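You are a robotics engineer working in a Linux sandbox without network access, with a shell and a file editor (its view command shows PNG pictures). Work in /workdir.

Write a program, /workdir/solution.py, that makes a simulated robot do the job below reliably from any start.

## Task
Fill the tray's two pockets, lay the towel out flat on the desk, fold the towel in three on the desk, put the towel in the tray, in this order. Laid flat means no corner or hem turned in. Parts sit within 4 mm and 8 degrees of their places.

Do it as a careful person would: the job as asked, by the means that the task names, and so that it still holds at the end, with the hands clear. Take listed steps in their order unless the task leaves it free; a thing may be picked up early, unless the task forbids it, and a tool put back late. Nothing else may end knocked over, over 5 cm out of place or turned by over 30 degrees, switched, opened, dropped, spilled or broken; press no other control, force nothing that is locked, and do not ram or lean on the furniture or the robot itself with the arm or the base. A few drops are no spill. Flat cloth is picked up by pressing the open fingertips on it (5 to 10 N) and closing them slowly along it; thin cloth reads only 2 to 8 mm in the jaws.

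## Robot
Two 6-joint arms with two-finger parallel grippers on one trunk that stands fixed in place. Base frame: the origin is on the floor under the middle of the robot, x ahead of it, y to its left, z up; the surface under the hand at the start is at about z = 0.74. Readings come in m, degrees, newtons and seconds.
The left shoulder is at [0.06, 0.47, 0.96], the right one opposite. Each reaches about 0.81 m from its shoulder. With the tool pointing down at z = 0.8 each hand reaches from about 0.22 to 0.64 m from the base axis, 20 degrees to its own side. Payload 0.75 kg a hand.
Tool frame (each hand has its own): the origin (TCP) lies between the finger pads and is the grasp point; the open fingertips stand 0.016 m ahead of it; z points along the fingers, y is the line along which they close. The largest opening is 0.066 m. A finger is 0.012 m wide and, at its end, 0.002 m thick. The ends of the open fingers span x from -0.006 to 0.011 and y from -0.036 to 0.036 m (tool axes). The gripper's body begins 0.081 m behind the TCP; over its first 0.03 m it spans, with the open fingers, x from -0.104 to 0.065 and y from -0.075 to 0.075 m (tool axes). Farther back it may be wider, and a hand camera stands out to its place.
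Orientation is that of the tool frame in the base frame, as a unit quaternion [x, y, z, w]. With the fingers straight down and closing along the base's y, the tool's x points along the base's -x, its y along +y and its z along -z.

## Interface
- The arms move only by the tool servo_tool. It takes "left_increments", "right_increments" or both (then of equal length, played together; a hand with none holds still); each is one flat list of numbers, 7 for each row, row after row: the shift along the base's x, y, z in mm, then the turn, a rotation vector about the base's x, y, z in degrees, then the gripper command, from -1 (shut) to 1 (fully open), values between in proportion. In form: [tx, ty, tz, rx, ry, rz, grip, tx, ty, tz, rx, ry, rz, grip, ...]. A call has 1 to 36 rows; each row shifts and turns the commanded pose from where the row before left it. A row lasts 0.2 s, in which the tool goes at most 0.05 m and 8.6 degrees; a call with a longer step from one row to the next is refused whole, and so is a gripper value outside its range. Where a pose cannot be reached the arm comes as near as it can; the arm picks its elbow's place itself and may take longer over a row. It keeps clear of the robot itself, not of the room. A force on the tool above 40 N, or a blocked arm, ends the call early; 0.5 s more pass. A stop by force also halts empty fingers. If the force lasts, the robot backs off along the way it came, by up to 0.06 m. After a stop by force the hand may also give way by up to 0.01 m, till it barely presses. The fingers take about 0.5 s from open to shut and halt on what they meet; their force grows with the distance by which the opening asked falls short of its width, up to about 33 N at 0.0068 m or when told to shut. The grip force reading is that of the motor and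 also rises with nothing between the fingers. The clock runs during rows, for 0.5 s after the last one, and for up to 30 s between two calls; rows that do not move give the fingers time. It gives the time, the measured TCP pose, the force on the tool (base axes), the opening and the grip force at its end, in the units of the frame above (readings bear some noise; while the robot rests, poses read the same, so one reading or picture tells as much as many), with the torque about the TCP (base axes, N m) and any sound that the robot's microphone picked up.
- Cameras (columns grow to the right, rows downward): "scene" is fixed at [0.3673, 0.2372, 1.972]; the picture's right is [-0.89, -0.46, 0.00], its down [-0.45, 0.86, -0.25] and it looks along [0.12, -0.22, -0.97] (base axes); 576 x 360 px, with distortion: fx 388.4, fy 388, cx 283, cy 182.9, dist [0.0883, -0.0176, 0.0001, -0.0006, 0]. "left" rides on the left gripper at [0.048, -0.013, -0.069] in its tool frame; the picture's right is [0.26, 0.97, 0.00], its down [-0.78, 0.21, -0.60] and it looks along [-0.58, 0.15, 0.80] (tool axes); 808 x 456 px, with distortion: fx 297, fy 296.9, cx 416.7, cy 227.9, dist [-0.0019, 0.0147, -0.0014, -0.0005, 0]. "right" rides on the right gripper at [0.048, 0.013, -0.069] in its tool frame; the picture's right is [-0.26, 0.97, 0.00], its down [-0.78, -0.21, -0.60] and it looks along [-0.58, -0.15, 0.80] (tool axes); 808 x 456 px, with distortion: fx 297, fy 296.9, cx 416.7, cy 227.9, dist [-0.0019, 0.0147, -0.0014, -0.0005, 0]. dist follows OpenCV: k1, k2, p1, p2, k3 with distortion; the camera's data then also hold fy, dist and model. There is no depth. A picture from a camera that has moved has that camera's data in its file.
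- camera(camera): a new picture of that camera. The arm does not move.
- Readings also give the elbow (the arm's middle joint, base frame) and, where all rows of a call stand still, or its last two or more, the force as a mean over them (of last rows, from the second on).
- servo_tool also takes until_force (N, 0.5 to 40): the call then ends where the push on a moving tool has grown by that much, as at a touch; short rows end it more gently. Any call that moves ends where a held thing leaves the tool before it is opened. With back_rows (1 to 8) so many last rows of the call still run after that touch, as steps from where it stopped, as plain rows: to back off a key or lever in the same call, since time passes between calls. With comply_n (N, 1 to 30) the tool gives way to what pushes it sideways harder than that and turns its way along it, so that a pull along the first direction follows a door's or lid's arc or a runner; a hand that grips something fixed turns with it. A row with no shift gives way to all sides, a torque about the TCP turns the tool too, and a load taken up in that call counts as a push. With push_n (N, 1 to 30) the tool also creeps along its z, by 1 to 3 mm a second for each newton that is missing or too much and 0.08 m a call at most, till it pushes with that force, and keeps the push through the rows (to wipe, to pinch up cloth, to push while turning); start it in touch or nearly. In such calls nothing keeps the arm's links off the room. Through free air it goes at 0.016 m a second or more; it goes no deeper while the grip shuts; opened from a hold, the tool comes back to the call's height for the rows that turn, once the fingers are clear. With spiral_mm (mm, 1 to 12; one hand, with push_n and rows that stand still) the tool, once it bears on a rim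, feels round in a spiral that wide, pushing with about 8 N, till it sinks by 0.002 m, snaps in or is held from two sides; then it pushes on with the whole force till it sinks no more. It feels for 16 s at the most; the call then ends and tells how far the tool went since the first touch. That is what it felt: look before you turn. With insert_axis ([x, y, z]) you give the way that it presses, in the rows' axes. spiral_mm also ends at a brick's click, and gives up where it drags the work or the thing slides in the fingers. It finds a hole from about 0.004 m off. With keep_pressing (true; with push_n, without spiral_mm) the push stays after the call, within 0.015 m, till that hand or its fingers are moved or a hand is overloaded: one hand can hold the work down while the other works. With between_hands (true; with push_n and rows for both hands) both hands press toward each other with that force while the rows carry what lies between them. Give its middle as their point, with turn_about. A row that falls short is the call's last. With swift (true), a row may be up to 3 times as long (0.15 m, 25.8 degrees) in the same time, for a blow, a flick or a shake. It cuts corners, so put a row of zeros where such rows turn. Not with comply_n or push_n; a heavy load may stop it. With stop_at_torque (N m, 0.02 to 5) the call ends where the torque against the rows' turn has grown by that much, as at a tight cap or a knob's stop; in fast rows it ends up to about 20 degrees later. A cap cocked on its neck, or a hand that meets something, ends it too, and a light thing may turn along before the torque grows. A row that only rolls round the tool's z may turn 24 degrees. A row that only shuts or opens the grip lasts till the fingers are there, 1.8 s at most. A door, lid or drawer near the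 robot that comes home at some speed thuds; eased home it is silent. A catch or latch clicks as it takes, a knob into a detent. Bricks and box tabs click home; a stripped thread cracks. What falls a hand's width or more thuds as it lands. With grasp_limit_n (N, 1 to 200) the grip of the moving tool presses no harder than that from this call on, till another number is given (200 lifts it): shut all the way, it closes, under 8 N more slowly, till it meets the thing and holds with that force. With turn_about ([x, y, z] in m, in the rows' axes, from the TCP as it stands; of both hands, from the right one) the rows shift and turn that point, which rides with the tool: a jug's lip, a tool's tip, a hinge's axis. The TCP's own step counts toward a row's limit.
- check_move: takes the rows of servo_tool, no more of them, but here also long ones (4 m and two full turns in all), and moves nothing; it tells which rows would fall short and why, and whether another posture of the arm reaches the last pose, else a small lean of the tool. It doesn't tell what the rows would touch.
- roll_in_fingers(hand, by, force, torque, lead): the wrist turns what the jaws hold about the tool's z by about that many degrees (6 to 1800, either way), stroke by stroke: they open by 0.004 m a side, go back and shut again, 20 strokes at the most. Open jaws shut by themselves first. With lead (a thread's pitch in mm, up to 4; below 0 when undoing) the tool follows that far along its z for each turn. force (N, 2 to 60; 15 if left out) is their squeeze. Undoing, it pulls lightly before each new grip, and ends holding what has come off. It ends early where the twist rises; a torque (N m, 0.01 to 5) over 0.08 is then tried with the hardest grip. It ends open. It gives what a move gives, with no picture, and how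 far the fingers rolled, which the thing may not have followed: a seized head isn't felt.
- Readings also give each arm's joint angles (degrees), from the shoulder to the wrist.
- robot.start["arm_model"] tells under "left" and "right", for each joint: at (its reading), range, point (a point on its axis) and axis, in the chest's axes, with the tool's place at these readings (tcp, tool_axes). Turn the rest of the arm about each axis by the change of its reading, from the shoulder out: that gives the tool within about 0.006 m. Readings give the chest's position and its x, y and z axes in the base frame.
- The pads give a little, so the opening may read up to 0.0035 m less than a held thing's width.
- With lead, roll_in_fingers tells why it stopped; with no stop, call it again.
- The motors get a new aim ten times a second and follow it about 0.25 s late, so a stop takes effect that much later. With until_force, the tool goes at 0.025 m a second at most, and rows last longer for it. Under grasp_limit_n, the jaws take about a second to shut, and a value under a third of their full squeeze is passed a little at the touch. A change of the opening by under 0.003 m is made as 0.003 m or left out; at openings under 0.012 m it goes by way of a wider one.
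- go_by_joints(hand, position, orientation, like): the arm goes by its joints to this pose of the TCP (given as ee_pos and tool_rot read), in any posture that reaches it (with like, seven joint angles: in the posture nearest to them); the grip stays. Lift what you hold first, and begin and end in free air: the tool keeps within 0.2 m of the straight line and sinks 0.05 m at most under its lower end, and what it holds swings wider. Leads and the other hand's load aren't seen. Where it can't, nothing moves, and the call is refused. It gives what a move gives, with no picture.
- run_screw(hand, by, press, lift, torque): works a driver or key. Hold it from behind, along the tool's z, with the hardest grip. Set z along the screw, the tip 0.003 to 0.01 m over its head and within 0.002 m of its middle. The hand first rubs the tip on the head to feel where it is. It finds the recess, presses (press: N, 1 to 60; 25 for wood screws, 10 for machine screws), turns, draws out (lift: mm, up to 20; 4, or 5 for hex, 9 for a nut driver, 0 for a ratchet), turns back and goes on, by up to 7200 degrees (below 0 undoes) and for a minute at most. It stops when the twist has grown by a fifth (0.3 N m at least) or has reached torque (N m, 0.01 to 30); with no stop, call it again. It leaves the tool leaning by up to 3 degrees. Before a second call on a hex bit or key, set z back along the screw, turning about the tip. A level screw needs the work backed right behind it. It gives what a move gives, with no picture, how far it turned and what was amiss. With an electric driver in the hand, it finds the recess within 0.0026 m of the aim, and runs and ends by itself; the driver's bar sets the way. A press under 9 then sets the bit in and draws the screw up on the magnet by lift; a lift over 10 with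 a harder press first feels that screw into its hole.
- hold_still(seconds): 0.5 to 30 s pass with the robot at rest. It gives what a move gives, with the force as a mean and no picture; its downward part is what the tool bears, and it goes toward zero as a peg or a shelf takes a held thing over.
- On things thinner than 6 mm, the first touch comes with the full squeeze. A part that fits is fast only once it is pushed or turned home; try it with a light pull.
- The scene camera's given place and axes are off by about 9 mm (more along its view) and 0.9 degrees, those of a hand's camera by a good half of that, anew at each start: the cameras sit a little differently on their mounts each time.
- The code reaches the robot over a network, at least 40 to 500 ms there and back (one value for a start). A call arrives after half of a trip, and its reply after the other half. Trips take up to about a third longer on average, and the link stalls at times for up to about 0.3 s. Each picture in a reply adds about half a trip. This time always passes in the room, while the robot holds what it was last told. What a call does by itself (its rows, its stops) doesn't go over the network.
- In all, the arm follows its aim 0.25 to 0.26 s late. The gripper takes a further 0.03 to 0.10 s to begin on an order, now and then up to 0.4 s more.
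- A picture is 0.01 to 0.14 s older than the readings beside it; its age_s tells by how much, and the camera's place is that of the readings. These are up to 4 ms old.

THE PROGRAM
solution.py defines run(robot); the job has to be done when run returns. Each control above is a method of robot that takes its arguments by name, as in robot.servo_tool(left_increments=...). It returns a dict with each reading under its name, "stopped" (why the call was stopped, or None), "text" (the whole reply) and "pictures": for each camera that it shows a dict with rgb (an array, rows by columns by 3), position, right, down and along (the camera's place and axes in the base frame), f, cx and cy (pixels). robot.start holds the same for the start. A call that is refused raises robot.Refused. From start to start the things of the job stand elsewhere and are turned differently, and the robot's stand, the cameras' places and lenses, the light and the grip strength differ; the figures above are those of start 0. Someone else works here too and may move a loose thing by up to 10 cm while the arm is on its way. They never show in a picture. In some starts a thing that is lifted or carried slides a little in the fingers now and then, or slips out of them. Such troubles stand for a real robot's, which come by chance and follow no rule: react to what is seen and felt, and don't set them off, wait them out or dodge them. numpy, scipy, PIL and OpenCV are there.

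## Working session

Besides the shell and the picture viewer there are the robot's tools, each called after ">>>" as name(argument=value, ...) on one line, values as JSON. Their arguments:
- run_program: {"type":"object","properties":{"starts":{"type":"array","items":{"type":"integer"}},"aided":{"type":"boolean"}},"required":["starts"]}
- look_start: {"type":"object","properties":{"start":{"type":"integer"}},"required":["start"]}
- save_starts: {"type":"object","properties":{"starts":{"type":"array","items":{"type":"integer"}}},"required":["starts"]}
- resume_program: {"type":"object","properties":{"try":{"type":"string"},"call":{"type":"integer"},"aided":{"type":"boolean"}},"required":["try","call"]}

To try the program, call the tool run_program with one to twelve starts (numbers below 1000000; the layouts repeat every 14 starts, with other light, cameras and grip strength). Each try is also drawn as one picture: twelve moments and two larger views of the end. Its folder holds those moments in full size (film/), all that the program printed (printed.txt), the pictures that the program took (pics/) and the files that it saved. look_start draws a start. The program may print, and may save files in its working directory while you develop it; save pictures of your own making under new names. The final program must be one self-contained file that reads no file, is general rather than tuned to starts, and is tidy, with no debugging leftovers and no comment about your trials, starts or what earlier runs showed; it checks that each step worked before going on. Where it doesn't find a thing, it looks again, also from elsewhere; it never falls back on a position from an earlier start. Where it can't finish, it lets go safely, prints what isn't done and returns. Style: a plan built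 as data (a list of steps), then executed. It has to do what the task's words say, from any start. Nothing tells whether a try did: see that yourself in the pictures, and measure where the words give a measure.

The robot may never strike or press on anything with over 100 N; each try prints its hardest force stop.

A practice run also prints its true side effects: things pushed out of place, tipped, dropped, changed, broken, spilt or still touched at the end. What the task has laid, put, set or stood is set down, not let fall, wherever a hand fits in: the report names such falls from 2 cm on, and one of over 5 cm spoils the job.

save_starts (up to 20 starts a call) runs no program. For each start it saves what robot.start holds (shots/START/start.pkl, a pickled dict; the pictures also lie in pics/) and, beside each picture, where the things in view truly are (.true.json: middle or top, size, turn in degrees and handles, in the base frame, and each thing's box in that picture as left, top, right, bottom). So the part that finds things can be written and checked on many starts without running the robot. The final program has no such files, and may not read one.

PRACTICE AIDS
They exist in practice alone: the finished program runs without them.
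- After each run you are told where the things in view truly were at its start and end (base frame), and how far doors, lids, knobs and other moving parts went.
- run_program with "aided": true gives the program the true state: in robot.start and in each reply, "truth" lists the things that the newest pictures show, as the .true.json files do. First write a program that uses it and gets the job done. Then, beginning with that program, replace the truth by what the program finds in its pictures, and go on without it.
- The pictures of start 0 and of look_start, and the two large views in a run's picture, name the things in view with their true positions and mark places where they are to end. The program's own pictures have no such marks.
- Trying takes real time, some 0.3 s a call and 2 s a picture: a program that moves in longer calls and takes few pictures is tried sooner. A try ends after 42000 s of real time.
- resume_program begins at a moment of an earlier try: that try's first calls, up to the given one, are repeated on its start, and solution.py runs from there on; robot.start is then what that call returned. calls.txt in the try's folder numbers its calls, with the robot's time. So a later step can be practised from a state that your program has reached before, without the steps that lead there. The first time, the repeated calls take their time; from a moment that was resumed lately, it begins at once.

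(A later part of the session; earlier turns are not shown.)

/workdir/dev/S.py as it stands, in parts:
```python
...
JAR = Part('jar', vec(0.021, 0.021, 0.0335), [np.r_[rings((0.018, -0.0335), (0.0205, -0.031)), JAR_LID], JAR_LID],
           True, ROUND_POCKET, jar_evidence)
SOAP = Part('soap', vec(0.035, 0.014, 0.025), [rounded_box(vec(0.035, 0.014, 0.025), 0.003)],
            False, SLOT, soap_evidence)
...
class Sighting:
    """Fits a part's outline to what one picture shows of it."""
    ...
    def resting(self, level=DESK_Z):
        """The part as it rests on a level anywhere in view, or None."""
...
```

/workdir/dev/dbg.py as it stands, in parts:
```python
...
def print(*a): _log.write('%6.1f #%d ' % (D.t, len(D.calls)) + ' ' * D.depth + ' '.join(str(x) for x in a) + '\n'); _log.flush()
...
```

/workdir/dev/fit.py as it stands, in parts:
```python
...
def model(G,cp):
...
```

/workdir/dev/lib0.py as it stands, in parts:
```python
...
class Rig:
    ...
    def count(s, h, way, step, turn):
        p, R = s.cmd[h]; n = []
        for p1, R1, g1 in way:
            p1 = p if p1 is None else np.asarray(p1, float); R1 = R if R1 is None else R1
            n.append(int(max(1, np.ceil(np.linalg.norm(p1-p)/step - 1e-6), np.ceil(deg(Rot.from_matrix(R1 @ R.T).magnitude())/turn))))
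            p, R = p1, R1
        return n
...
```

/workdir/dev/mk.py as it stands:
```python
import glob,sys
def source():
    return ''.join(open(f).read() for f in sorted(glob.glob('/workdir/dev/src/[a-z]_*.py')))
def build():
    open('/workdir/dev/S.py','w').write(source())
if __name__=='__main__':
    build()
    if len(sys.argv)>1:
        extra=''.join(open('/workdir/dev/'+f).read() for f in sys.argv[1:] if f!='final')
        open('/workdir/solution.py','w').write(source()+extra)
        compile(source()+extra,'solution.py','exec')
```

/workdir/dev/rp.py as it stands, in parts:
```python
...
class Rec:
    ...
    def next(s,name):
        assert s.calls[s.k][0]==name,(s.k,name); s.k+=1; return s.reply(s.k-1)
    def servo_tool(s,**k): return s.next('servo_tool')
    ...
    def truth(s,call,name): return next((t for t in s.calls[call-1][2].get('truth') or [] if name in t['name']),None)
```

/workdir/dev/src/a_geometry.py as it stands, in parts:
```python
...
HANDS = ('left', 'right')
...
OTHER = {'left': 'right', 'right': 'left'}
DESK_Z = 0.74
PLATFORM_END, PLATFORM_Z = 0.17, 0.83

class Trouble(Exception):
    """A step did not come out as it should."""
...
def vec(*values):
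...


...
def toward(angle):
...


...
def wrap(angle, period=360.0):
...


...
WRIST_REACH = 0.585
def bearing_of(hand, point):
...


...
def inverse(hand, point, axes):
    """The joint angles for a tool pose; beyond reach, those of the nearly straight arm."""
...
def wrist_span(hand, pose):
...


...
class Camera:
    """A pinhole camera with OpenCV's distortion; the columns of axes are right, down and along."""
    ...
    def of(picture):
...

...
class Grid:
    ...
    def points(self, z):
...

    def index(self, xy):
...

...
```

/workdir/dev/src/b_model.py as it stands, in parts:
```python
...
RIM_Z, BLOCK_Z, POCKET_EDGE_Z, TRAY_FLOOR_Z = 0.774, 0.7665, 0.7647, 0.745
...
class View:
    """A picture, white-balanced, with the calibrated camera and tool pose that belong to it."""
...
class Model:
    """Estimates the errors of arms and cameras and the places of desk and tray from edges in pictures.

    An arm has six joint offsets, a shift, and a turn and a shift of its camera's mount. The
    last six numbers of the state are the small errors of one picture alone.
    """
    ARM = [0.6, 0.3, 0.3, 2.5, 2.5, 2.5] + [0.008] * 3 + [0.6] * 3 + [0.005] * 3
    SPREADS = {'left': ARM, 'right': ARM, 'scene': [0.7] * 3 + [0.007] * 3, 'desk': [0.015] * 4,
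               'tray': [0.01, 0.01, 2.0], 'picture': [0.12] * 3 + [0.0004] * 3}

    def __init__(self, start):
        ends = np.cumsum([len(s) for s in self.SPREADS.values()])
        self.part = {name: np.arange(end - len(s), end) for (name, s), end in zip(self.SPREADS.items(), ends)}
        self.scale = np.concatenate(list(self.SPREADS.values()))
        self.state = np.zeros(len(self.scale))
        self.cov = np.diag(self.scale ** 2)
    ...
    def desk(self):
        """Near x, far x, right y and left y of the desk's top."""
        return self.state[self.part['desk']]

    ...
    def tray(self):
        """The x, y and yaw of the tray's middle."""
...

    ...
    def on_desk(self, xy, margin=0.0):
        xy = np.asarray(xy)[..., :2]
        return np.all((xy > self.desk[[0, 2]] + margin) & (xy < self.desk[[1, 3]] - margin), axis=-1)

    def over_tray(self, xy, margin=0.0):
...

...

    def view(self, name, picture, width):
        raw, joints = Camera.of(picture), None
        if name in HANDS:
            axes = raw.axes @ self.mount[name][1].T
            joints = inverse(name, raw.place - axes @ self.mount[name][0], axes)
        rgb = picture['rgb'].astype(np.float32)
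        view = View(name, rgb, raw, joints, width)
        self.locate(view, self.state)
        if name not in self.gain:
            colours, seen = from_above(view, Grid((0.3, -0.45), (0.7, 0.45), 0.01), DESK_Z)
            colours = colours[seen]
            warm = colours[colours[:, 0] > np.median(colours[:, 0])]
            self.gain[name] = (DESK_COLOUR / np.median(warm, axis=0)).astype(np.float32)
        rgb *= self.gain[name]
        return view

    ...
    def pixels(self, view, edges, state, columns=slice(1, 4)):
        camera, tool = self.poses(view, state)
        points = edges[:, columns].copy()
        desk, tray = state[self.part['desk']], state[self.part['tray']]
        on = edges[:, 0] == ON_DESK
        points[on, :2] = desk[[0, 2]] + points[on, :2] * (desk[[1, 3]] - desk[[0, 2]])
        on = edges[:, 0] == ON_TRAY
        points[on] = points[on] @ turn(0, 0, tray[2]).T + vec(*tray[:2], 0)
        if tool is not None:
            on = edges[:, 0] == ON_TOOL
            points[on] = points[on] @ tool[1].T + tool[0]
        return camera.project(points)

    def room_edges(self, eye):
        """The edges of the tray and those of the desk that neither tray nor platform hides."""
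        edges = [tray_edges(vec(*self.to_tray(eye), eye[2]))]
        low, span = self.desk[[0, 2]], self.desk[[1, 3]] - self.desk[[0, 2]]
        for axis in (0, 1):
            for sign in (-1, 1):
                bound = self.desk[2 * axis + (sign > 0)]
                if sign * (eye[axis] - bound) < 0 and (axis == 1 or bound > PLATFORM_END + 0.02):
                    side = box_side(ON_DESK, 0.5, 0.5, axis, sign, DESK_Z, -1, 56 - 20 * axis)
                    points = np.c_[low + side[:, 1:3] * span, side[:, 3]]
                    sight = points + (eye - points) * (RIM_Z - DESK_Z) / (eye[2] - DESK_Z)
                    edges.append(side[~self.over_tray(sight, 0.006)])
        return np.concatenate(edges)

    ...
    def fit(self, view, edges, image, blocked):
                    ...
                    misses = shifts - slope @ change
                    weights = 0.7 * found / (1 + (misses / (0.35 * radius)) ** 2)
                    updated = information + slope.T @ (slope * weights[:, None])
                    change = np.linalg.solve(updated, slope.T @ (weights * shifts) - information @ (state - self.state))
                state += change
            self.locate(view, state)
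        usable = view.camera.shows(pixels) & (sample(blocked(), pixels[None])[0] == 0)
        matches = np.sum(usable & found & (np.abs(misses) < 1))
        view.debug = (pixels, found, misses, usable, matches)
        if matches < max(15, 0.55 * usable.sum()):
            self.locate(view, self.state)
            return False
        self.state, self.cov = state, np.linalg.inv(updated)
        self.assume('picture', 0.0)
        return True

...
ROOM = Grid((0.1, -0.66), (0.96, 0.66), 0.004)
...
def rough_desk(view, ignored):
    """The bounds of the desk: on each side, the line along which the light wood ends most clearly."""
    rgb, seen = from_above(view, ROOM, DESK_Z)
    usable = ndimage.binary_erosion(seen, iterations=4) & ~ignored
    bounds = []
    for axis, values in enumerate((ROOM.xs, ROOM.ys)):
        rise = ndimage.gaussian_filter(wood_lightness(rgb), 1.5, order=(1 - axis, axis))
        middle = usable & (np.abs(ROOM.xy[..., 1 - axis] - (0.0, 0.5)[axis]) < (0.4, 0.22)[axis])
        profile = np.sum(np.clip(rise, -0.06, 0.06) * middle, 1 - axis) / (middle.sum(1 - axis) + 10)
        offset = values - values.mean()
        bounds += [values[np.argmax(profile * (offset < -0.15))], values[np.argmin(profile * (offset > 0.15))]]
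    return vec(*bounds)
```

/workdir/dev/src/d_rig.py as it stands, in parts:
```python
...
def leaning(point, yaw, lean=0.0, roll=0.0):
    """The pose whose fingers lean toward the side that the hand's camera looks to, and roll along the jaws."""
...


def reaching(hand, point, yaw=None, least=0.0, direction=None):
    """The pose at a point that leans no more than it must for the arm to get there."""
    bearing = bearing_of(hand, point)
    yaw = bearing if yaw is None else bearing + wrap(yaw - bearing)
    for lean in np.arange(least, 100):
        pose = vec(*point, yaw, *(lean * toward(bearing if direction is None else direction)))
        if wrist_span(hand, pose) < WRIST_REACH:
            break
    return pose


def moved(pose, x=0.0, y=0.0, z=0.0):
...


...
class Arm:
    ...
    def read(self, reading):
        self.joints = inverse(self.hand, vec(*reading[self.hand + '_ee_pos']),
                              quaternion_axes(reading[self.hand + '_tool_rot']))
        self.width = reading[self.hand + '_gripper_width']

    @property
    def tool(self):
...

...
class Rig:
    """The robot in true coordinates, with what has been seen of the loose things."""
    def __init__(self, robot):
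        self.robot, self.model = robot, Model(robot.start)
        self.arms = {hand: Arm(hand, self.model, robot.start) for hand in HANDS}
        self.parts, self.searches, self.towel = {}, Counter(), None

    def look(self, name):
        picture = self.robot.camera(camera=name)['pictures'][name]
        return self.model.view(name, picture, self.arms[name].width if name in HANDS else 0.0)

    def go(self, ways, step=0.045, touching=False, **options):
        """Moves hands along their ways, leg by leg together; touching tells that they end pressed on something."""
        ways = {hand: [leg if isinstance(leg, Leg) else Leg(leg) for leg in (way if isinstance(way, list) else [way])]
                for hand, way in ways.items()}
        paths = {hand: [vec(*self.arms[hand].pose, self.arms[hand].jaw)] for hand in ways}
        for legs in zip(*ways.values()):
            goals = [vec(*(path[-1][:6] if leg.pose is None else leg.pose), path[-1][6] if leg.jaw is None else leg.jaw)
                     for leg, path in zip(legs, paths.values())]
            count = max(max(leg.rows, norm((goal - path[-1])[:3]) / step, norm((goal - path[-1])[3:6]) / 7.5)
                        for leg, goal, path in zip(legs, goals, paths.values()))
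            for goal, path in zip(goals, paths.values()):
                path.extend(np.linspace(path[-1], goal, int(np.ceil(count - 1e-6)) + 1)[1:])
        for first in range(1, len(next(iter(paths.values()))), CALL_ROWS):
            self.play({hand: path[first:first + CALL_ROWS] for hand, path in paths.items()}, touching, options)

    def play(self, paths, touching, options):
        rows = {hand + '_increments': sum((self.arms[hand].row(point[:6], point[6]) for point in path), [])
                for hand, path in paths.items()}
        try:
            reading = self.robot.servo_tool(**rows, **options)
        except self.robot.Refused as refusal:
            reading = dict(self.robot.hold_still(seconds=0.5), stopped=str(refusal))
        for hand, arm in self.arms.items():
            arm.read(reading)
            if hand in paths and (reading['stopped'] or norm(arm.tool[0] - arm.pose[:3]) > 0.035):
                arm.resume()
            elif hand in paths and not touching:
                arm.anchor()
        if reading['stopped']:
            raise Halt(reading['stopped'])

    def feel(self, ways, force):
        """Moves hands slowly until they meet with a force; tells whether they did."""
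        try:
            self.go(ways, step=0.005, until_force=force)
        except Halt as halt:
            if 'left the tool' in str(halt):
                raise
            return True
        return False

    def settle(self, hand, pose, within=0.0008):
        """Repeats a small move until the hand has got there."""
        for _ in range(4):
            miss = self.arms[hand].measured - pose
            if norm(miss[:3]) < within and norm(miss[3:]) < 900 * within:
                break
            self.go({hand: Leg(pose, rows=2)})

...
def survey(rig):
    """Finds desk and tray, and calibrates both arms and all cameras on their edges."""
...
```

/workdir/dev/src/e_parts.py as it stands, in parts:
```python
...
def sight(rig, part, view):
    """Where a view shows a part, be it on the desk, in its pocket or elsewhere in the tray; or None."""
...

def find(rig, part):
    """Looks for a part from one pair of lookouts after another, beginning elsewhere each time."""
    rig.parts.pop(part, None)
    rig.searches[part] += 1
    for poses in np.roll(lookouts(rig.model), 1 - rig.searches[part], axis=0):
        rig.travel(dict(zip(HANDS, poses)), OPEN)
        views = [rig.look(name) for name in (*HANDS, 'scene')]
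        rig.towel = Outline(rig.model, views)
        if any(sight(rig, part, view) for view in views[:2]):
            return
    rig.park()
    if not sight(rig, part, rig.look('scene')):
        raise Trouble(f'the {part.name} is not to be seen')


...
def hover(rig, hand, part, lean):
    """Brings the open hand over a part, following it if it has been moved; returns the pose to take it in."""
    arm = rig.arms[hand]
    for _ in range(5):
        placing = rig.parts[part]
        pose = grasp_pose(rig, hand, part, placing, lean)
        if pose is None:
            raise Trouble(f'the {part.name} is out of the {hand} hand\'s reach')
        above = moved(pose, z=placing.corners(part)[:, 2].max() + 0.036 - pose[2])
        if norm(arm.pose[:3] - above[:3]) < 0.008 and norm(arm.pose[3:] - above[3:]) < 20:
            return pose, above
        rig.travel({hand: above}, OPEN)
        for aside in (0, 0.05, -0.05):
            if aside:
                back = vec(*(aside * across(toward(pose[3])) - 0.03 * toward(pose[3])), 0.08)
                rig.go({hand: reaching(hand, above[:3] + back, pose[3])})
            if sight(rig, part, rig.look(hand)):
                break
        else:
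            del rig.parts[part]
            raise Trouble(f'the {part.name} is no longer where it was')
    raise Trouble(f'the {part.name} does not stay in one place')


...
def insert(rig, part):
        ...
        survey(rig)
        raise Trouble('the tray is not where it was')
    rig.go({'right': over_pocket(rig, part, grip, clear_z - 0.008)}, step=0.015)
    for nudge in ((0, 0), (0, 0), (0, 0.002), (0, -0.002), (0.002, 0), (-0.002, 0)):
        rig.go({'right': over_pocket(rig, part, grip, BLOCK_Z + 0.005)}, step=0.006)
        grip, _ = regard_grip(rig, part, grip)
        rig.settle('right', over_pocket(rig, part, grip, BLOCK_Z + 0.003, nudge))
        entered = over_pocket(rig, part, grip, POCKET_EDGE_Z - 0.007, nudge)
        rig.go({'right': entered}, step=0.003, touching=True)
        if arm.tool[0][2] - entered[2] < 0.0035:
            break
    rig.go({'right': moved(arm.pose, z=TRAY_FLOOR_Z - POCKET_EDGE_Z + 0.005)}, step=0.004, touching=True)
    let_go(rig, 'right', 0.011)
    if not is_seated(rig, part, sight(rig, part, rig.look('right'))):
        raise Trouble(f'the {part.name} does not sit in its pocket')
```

View /workdir/dev/v.png

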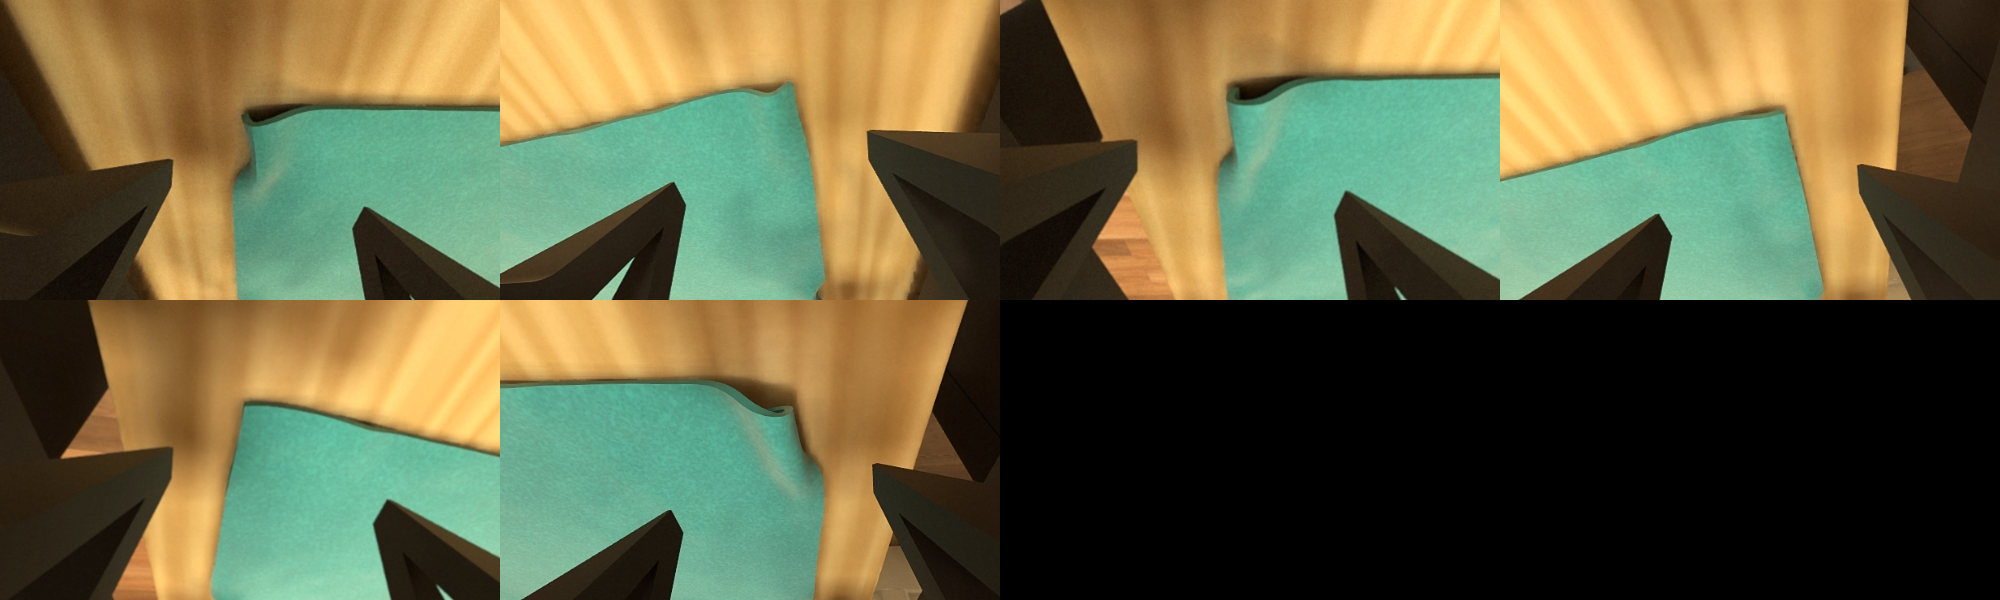

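```bash
cd /workdir/dev && cp -r src src_014 && python3 - <<'E'
import re
def sub(f,a,b,n=1):
    s=open('src/'+f).read(); assert s.count(a)>=1,(f,a); open('src/'+f,'w').write(s.replace(a,b) if n==0 else s.replace(a,b,n))
# ---- model
f='b_model.py'
sub(f,"'desk': [0.015] * 4,","'desk': [0.015, 0.015, 0.002, 0.002],")
sub(f,'''        """Near x, far x, right y and left y of the desk's top."""
        return self.state[self.part['desk']]''','''        """The near right and the far left corner of the desk's top."""
        middle, half = self.state[self.part['desk']].reshape(2, 2)
        return np.array([middle - half, middle + half])''')
sub(f,"return np.all((xy > self.desk[[0, 2]] + margin) & (xy < self.desk[[1, 3]] - margin), axis=-1)","return np.all((xy > self.desk[0] + margin) & (xy < self.desk[1] - margin), axis=-1)")
sub(f,'''    def view(self, name, picture, width):
        raw, joints = Camera.of(picture), None
        if name in HANDS:
            axes = raw.axes @ self.mount[name][1].T
            joints = inverse(name, raw.place - axes @ self.mount[name][0], axes)
        rgb = picture['rgb'].astype(np.float32)
        view = View(name, rgb, raw, joints, width)''','''    def view(self, name, picture, joints=None, width=0.0):
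        rgb = picture['rgb'].astype(np.float32)
        view = View(name, rgb, Camera.of(picture), joints, width)''')
sub(f,"points[on, :2] = desk[[0, 2]] + points[on, :2] * (desk[[1, 3]] - desk[[0, 2]])","points[on, :2] = desk[:2] + (2 * points[on, :2] - 1) * desk[2:]")
sub(f,"low, span = self.desk[[0, 2]], self.desk[[1, 3]] - self.desk[[0, 2]]","low, span = self.desk[0], self.desk[1] - self.desk[0]")
sub(f,"bound = self.desk[2 * axis + (sign > 0)]","bound = self.desk[int(sign > 0), axis]")
sub(f,"        view.debug = (pixels, found, misses, usable, matches)\n","")
sub(f,'''    """The bounds of the desk: on each side, the line along which the light wood ends most clearly."""''','''    """The middle and half size of the desk, placed so that the light wood ends most clearly along its sides."""''')
sub(f,'''    bounds = []
    for axis, values in''','''    middles = []
    for axis, values in''')
sub(f,'''        middle = usable & (np.abs(ROOM.xy[..., 1 - axis] - (0.0, 0.5)[axis]) < (0.4, 0.22)[axis])
        profile = np.sum(np.clip(rise, -0.06, 0.06) * middle, 1 - axis) / (middle.sum(1 - axis) + 10)
        offset = values - values.mean()
        bounds += [values[np.argmax(profile * (offset < -0.15))], values[np.argmin(profile * (offset > 0.15))]]
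    return vec(*bounds)''','''        band = usable & (np.abs(ROOM.xy[..., 1 - axis] - (0.0, 0.5)[axis]) < (0.4, 0.22)[axis])
        profile = np.sum(np.clip(rise, -0.06, 0.06) * band, 1 - axis) / (band.sum(1 - axis) + 10)
        first, last = (np.interp(values + sign * DESK_HALF[axis], values, profile, 0, 0) for sign in (-1, 1))
        middles.append(values[np.argmax((axis == 1) * first - last)])
    return vec(*middles, *DESK_HALF)''')
sub('a_geometry.py',"DESK_Z = 0.74\n","DESK_Z, DESK_HALF = 0.74, (0.2975, 0.495)\n")
# ---- rig
f='d_rig.py'
sub(f,'''def reaching(hand, point, yaw=None, least=0.0, direction=None):
    """The pose at a point that leans no more than it must for the arm to get there."""
    bearing = bearing_of(hand, point)
    yaw = bearing if yaw is None else bearing + wrap(yaw - bearing)
    for lean in np.arange(least, 100):
        pose = vec(*point, yaw, *(lean * toward(bearing if direction is None else direction)))
        if wrist_span(hand, pose) < WRIST_REACH:
            break
    return pose
''','''def reaching(hand, pose):
    """A pose with as much more lean away from the shoulder as the arm needs to get there."""
    bearing = bearing_of(hand, pose)
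    for lean in range(100):
        leant = vec(*pose[:3], bearing + wrap(pose[3] - bearing), *(pose[4:] + lean * toward(bearing)))
        if wrist_span(hand, leant) < WRIST_REACH:
            break
    return leant
''')
sub(f,"        self.width = reading[self.hand + '_gripper_width']\n","        self.width, self.force = reading[self.hand + '_gripper_width'], vec(*reading[self.hand + '_ft_force'])\n")
sub(f,"self.parts, self.searches, self.towel = {}, Counter(), None","self.parts, self.searches, self.towel, self.let_go_at = {}, Counter(), None, None")
sub(f,"        return self.model.view(name, picture, self.arms[name].width if name in HANDS else 0.0)\n",
"""        if name in HANDS:
            return self.model.view(name, picture, self.arms[name].joints, self.arms[name].width)
        return self.model.view(name, picture)
""")
sub(f,"def go(self, ways, step=0.045, touching=False, **options):","def go(self, ways, step=0.045, touching=False):")
sub(f,"for hand, path in paths.items()}, touching, options)","for hand, path in paths.items()}, touching)")
sub(f,"def play(self, paths, touching, options):","def play(self, paths, touching):")
sub(f,"servo_tool(**rows, **options)","servo_tool(**rows)")
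s=open('src/'+f).read(); a=s.index('    def feel('); b=s.index('    def settle(')
s=s[:a]+'''    def bear(self, ways, step=0.045):
        """A move onto something, which may as well end early at the robot's force limit."""
        try:
            self.go(ways, step, touching=True)
        except Halt as halt:
            if 'force' not in str(halt):
                raise

'''+s[b:]; open('src/'+f,'w').write(s)
# ---- parts
f='e_parts.py'
sub(f,'''def find(rig, part):
    """Looks for a part from one pair of lookouts after another, beginning elsewhere each time."""
    rig.parts.pop(part, None)
''','''def notice_others(rig, part, view):
    """Notes where the other part stands on the desk, so that the hands keep off it."""
    for other in {JAR, SOAP} - {part}:
        if other not in rig.parts or not rig.model.over_tray(rig.parts[other].point):
            placing = Sighting(other, view, rig.model).resting()
            if placing is not None and not rig.model.over_tray(placing.point, 0.03):
                rig.parts[other] = placing


def find(rig, part):
    """Looks for a part from one pair of lookouts after another, beginning elsewhere each time."""
    rig.parts.pop(part, None)
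''')
sub(f,'''        if any(sight(rig, part, view) for view in views[:2]):
            return
''','''        if any(sight(rig, part, view) for view in views[:2]):
            notice_others(rig, part, views[0])
            return
''')
sub(f,'''        if pose is None:
            raise Trouble(f'the {part.name} is out of''','''        if pose is None:
            del rig.parts[part]
            raise Trouble(f'the {part.name} is out of''')
sub(f,'''                rig.go({hand: reaching(hand, above[:3] + back, pose[3])})
            if sight(rig, part, rig.look(hand)):
                break''','''                rig.go({hand: reaching(hand, leaning(above[:3] + back, pose[3]))})
            view = rig.look(hand)
            if sight(rig, part, view):
                notice_others(rig, part, view)
                break''')
sub(f,"        rig.go({'right': entered}, step=0.003, touching=True)\n        if arm.tool[0][2] - entered[2] < 0.0035:","        rig.bear({'right': entered}, 0.003)\n        if arm.tool[0][2] - entered[2] < 0.0035:")
sub(f,"    rig.go({'right': moved(arm.pose, z=TRAY_FLOOR_Z - POCKET_EDGE_Z + 0.005)}, step=0.004, touching=True)","    rig.bear({'right': moved(arm.pose, z=TRAY_FLOOR_Z - POCKET_EDGE_Z + 0.005)}, 0.004)")
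E
grep -n "desk\[" src/*.py | grep -v b_model; sed -i 's/m.view(v\[.name.\],s.reply(call-1)\[.pictures.\]\[v\[.name.\]\],v\[.width.\])/m.view(v["name"],s.reply(call-1)["pictures"][v["name"]],*((v["arms"][v["name"]][1],v["width"]) if v["name"] in HANDS else ()))/' rp.py
cat > t23.py <<'E'
from rp import *
for s in range(33,45):
    R=Rec('014_start%d'%s); rig=Rig(R); fits=[]
    f=rig.model.fit
    def g(*a): r=f(*a); fits.append(int(r)); return r
    rig.model.fit=g
    survey(rig); m=rig.model; T=R.truth(2,'gift tray')['centre']; off=m.tray[:2]-T[:2]
    find(rig,JAR) if s!=0 else 0
    e={p.name:(1000*(q.point[:2]-off-next(t for k in (21,19) for t in [R.truth(k,p.name)] if t)['centre'][:2])).round(1) for p,q in rig.parts.items()}
    print(s,(m.desk-off).ravel(),''.join(map(str,fits)),e)
E
python3 t23.py
```

```text
src/g_towel.py:156:    return max(rig.model.desk[0] + 0.04, 0.26)
src/g_towel.py:278:    near_x = max(rig.model.desk[0] + 0.025, 0.27)
src/g_towel.py:320:    span, aim = hem_span(rig), max(rig.model.desk[0] + HALF_FOLDED + 0.025, 0.555)
33 [ 0.201 -0.485  0.796  0.507] 11111111111111111 {'jar': array([-1.3,  4. ]), 'soap': array([0.1, 4.9])}
34 [ 0.201 -0.484  0.796  0.505] 11111111111111111 {'jar': array([-0.2,  2. ]), 'soap': array([0.1, 3. ])}
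35 [ 0.151 -0.485  0.746  0.507] 11101111111011111 {'jar': array([0.3, 3.3]), 'soap': array([0.6, 4.8])}
36 [ 0.149 -0.485  0.745  0.502] 11111111111111111 {'jar': array([0.5, 0.4]), 'soap': array([ 0.1, -0.3])}
37 [ 0.201 -0.484  0.797  0.508] 11111111111111111 {'jar': array([-1.5,  3.1])}
38 [ 0.201 -0.485  0.796  0.506] 11111111111111111 {'jar': array([-0.7,  1.8]), 'soap': array([-0.7,  2.7])}
39 [ 0.201 -0.484  0.796  0.504] 11111111111111111 {'jar': array([-2.6,  0.3]), 'soap': array([-1.7,  1.8])}
40 [ 0.201 -0.485  0.797  0.506] 11111111111111111 {'jar': array([0.1, 4.1]), 'soap': array([-0.3,  3.1])}
41 [ 0.251 -0.535  0.846  0.455] 11111111111111111 {'jar': array([-2.9,  2.4]), 'soap': array([-1.6,  3. ])}
42 [ 0.251 -0.535  0.847  0.458] 11111111111111111 {'jar': array([-27.8, -49.1]), 'soap': array([1. , 2.8])}
43 [ 0.201 -0.484  0.796  0.506] 11111111111111111 {'jar': array([-0.2,  0.3]), 'soap': array([0.3, 2.6])}
44 [ 0.201 -0.484  0.795  0.506] 11111111111111111 {'jar': array([-1.9,  2.7]), 'soap': array([-0.9,  2.8])}
```

```bash
cd /workdir; ls -la dev/src dev/*.py | head -120; wc -l dev/src/*.py
```

```text
-rw-r--r-- 1 agent agent 84556 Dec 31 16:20 dev/S.py
-rw-r--r-- 1 agent agent  2773 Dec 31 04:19 dev/cl.py
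-rw-r--r-- 1 agent agent  7770 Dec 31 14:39 dev/dbg.py
-rw-r--r-- 1 agent agent   796 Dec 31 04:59 dev/ds.py
-rw-r--r-- 1 agent agent  1372 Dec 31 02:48 dev/e1.py
-rw-r--r-- 1 agent agent  1173 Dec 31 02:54 dev/e2.py
-rw-r--r-- 1 agent agent  2400 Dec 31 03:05 dev/e3.py
-rw-r--r-- 1 agent agent  5568 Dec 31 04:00 dev/e4.py
-rw-r--r-- 1 agent agent  6331 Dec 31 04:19 dev/e5.py
-rw-r--r-- 1 agent agent  5166 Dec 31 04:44 dev/e6.py
-rw-r--r-- 1 agent agent  1118 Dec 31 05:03 dev/e7.py
-rw-r--r-- 1 agent agent  6324 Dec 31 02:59 dev/fit.py
-rw-r--r-- 1 agent agent  2279 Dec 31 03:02 dev/fit3.py
-rw-r--r-- 1 agent agent  1473 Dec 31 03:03 dev/fit4.py
-rw-r--r-- 1 agent agent   607 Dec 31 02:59 dev/fitv.py
-rw-r--r-- 1 agent agent  1725 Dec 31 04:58 dev/fr.py
-rw-r--r-- 1 agent agent   892 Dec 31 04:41 dev/gm.py
-rw-r--r-- 1 agent agent   317 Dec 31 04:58 dev/lg.py
-rw-r--r-- 1 agent agent  5704 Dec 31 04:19 dev/lib0.py
-rw-r--r-- 1 agent agent   552 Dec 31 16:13 dev/lv.py
-rw-r--r-- 1 agent agent   453 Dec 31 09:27 dev/mk.py
-rw-r--r-- 1 agent agent  2150 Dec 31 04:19 dev/mock.py
-rw-r--r-- 1 agent agent  4757 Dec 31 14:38 dev/mock2.py
-rw-r--r-- 1 agent agent   861 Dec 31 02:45 dev/mont.py
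-rw-r--r-- 1 agent agent   665 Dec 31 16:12 dev/om.py
-rw-r--r-- 1 agent agent   563 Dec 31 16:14 dev/om2.py
-rw-r--r-- 1 agent agent   990 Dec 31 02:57 dev/ov.py
-rw-r--r-- 1 agent agent   603 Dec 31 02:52 dev/pm.py
-rw-r--r-- 1 agent agent  1988 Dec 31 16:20 dev/rp.py
-rw-r--r-- 1 agent agent  1083 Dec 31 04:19 dev/runmock.py
-rw-r--r-- 1 agent agent  1843 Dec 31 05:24 dev/t1.py
-rw-r--r-- 1 agent agent   815 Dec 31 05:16 dev/t2.py
-rw-r--r-- 1 agent agent   739 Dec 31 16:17 dev/t20.py
-rw-r--r-- 1 agent agent   631 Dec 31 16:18 dev/t21.py
-rw-r--r-- 1 agent agent   286 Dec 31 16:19 dev/t22.py
-rw-r--r-- 1 agent agent   512 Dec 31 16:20 dev/t23.py
-rw-r--r-- 1 agent agent   395 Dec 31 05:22 dev/t3.py
-rw-r--r-- 1 agent agent  1476 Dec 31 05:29 dev/t4.py
-rw-r--r-- 1 agent agent  1990 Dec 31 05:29 dev/t5.py
-rw-r--r-- 1 agent agent  1136 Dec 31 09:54 dev/t6.py
-rw-r--r-- 1 agent agent   752 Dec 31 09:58 dev/t7.py
-rw-r--r-- 1 agent agent   859 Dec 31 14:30 dev/t8.py
-rw-r--r-- 1 agent agent   809 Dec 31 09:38 dev/x1.py
-rw-r--r-- 1 agent agent   921 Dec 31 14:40 dev/x2.py

dev/src:
total 108
drwxr-xr-x 2 agent agent  4096 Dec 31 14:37 .
drwxr-xr-x 4 agent agent  4096 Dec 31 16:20 ..
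-rw-r--r-- 1 agent agent  7032 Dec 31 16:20 a_geometry.py
-rw-r--r-- 1 agent agent 17223 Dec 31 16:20 b_model.py
-rw-r--r-- 1 agent agent  9252 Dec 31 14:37 c_parts_sight.py
-rw-r--r-- 1 agent agent  4477 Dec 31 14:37 c_towel_sight.py
-rw-r--r-- 1 agent agent 10453 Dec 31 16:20 d_rig.py
-rw-r--r-- 1 agent agent 14984 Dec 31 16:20 e_parts.py
-rw-r--r-- 1 agent agent 18593 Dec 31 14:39 g_towel.py
-rw-r--r-- 1 agent agent  2542 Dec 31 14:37 z_plan.py
  196 dev/src/a_geometry.py
  342 dev/src/b_model.py
  189 dev/src/c_parts_sight.py
   91 dev/src/c_towel_sight.py
  232 dev/src/d_rig.py
  315 dev/src/e_parts.py
  385 dev/src/g_towel.py
   69 dev/src/z_plan.py
 1819 total
```

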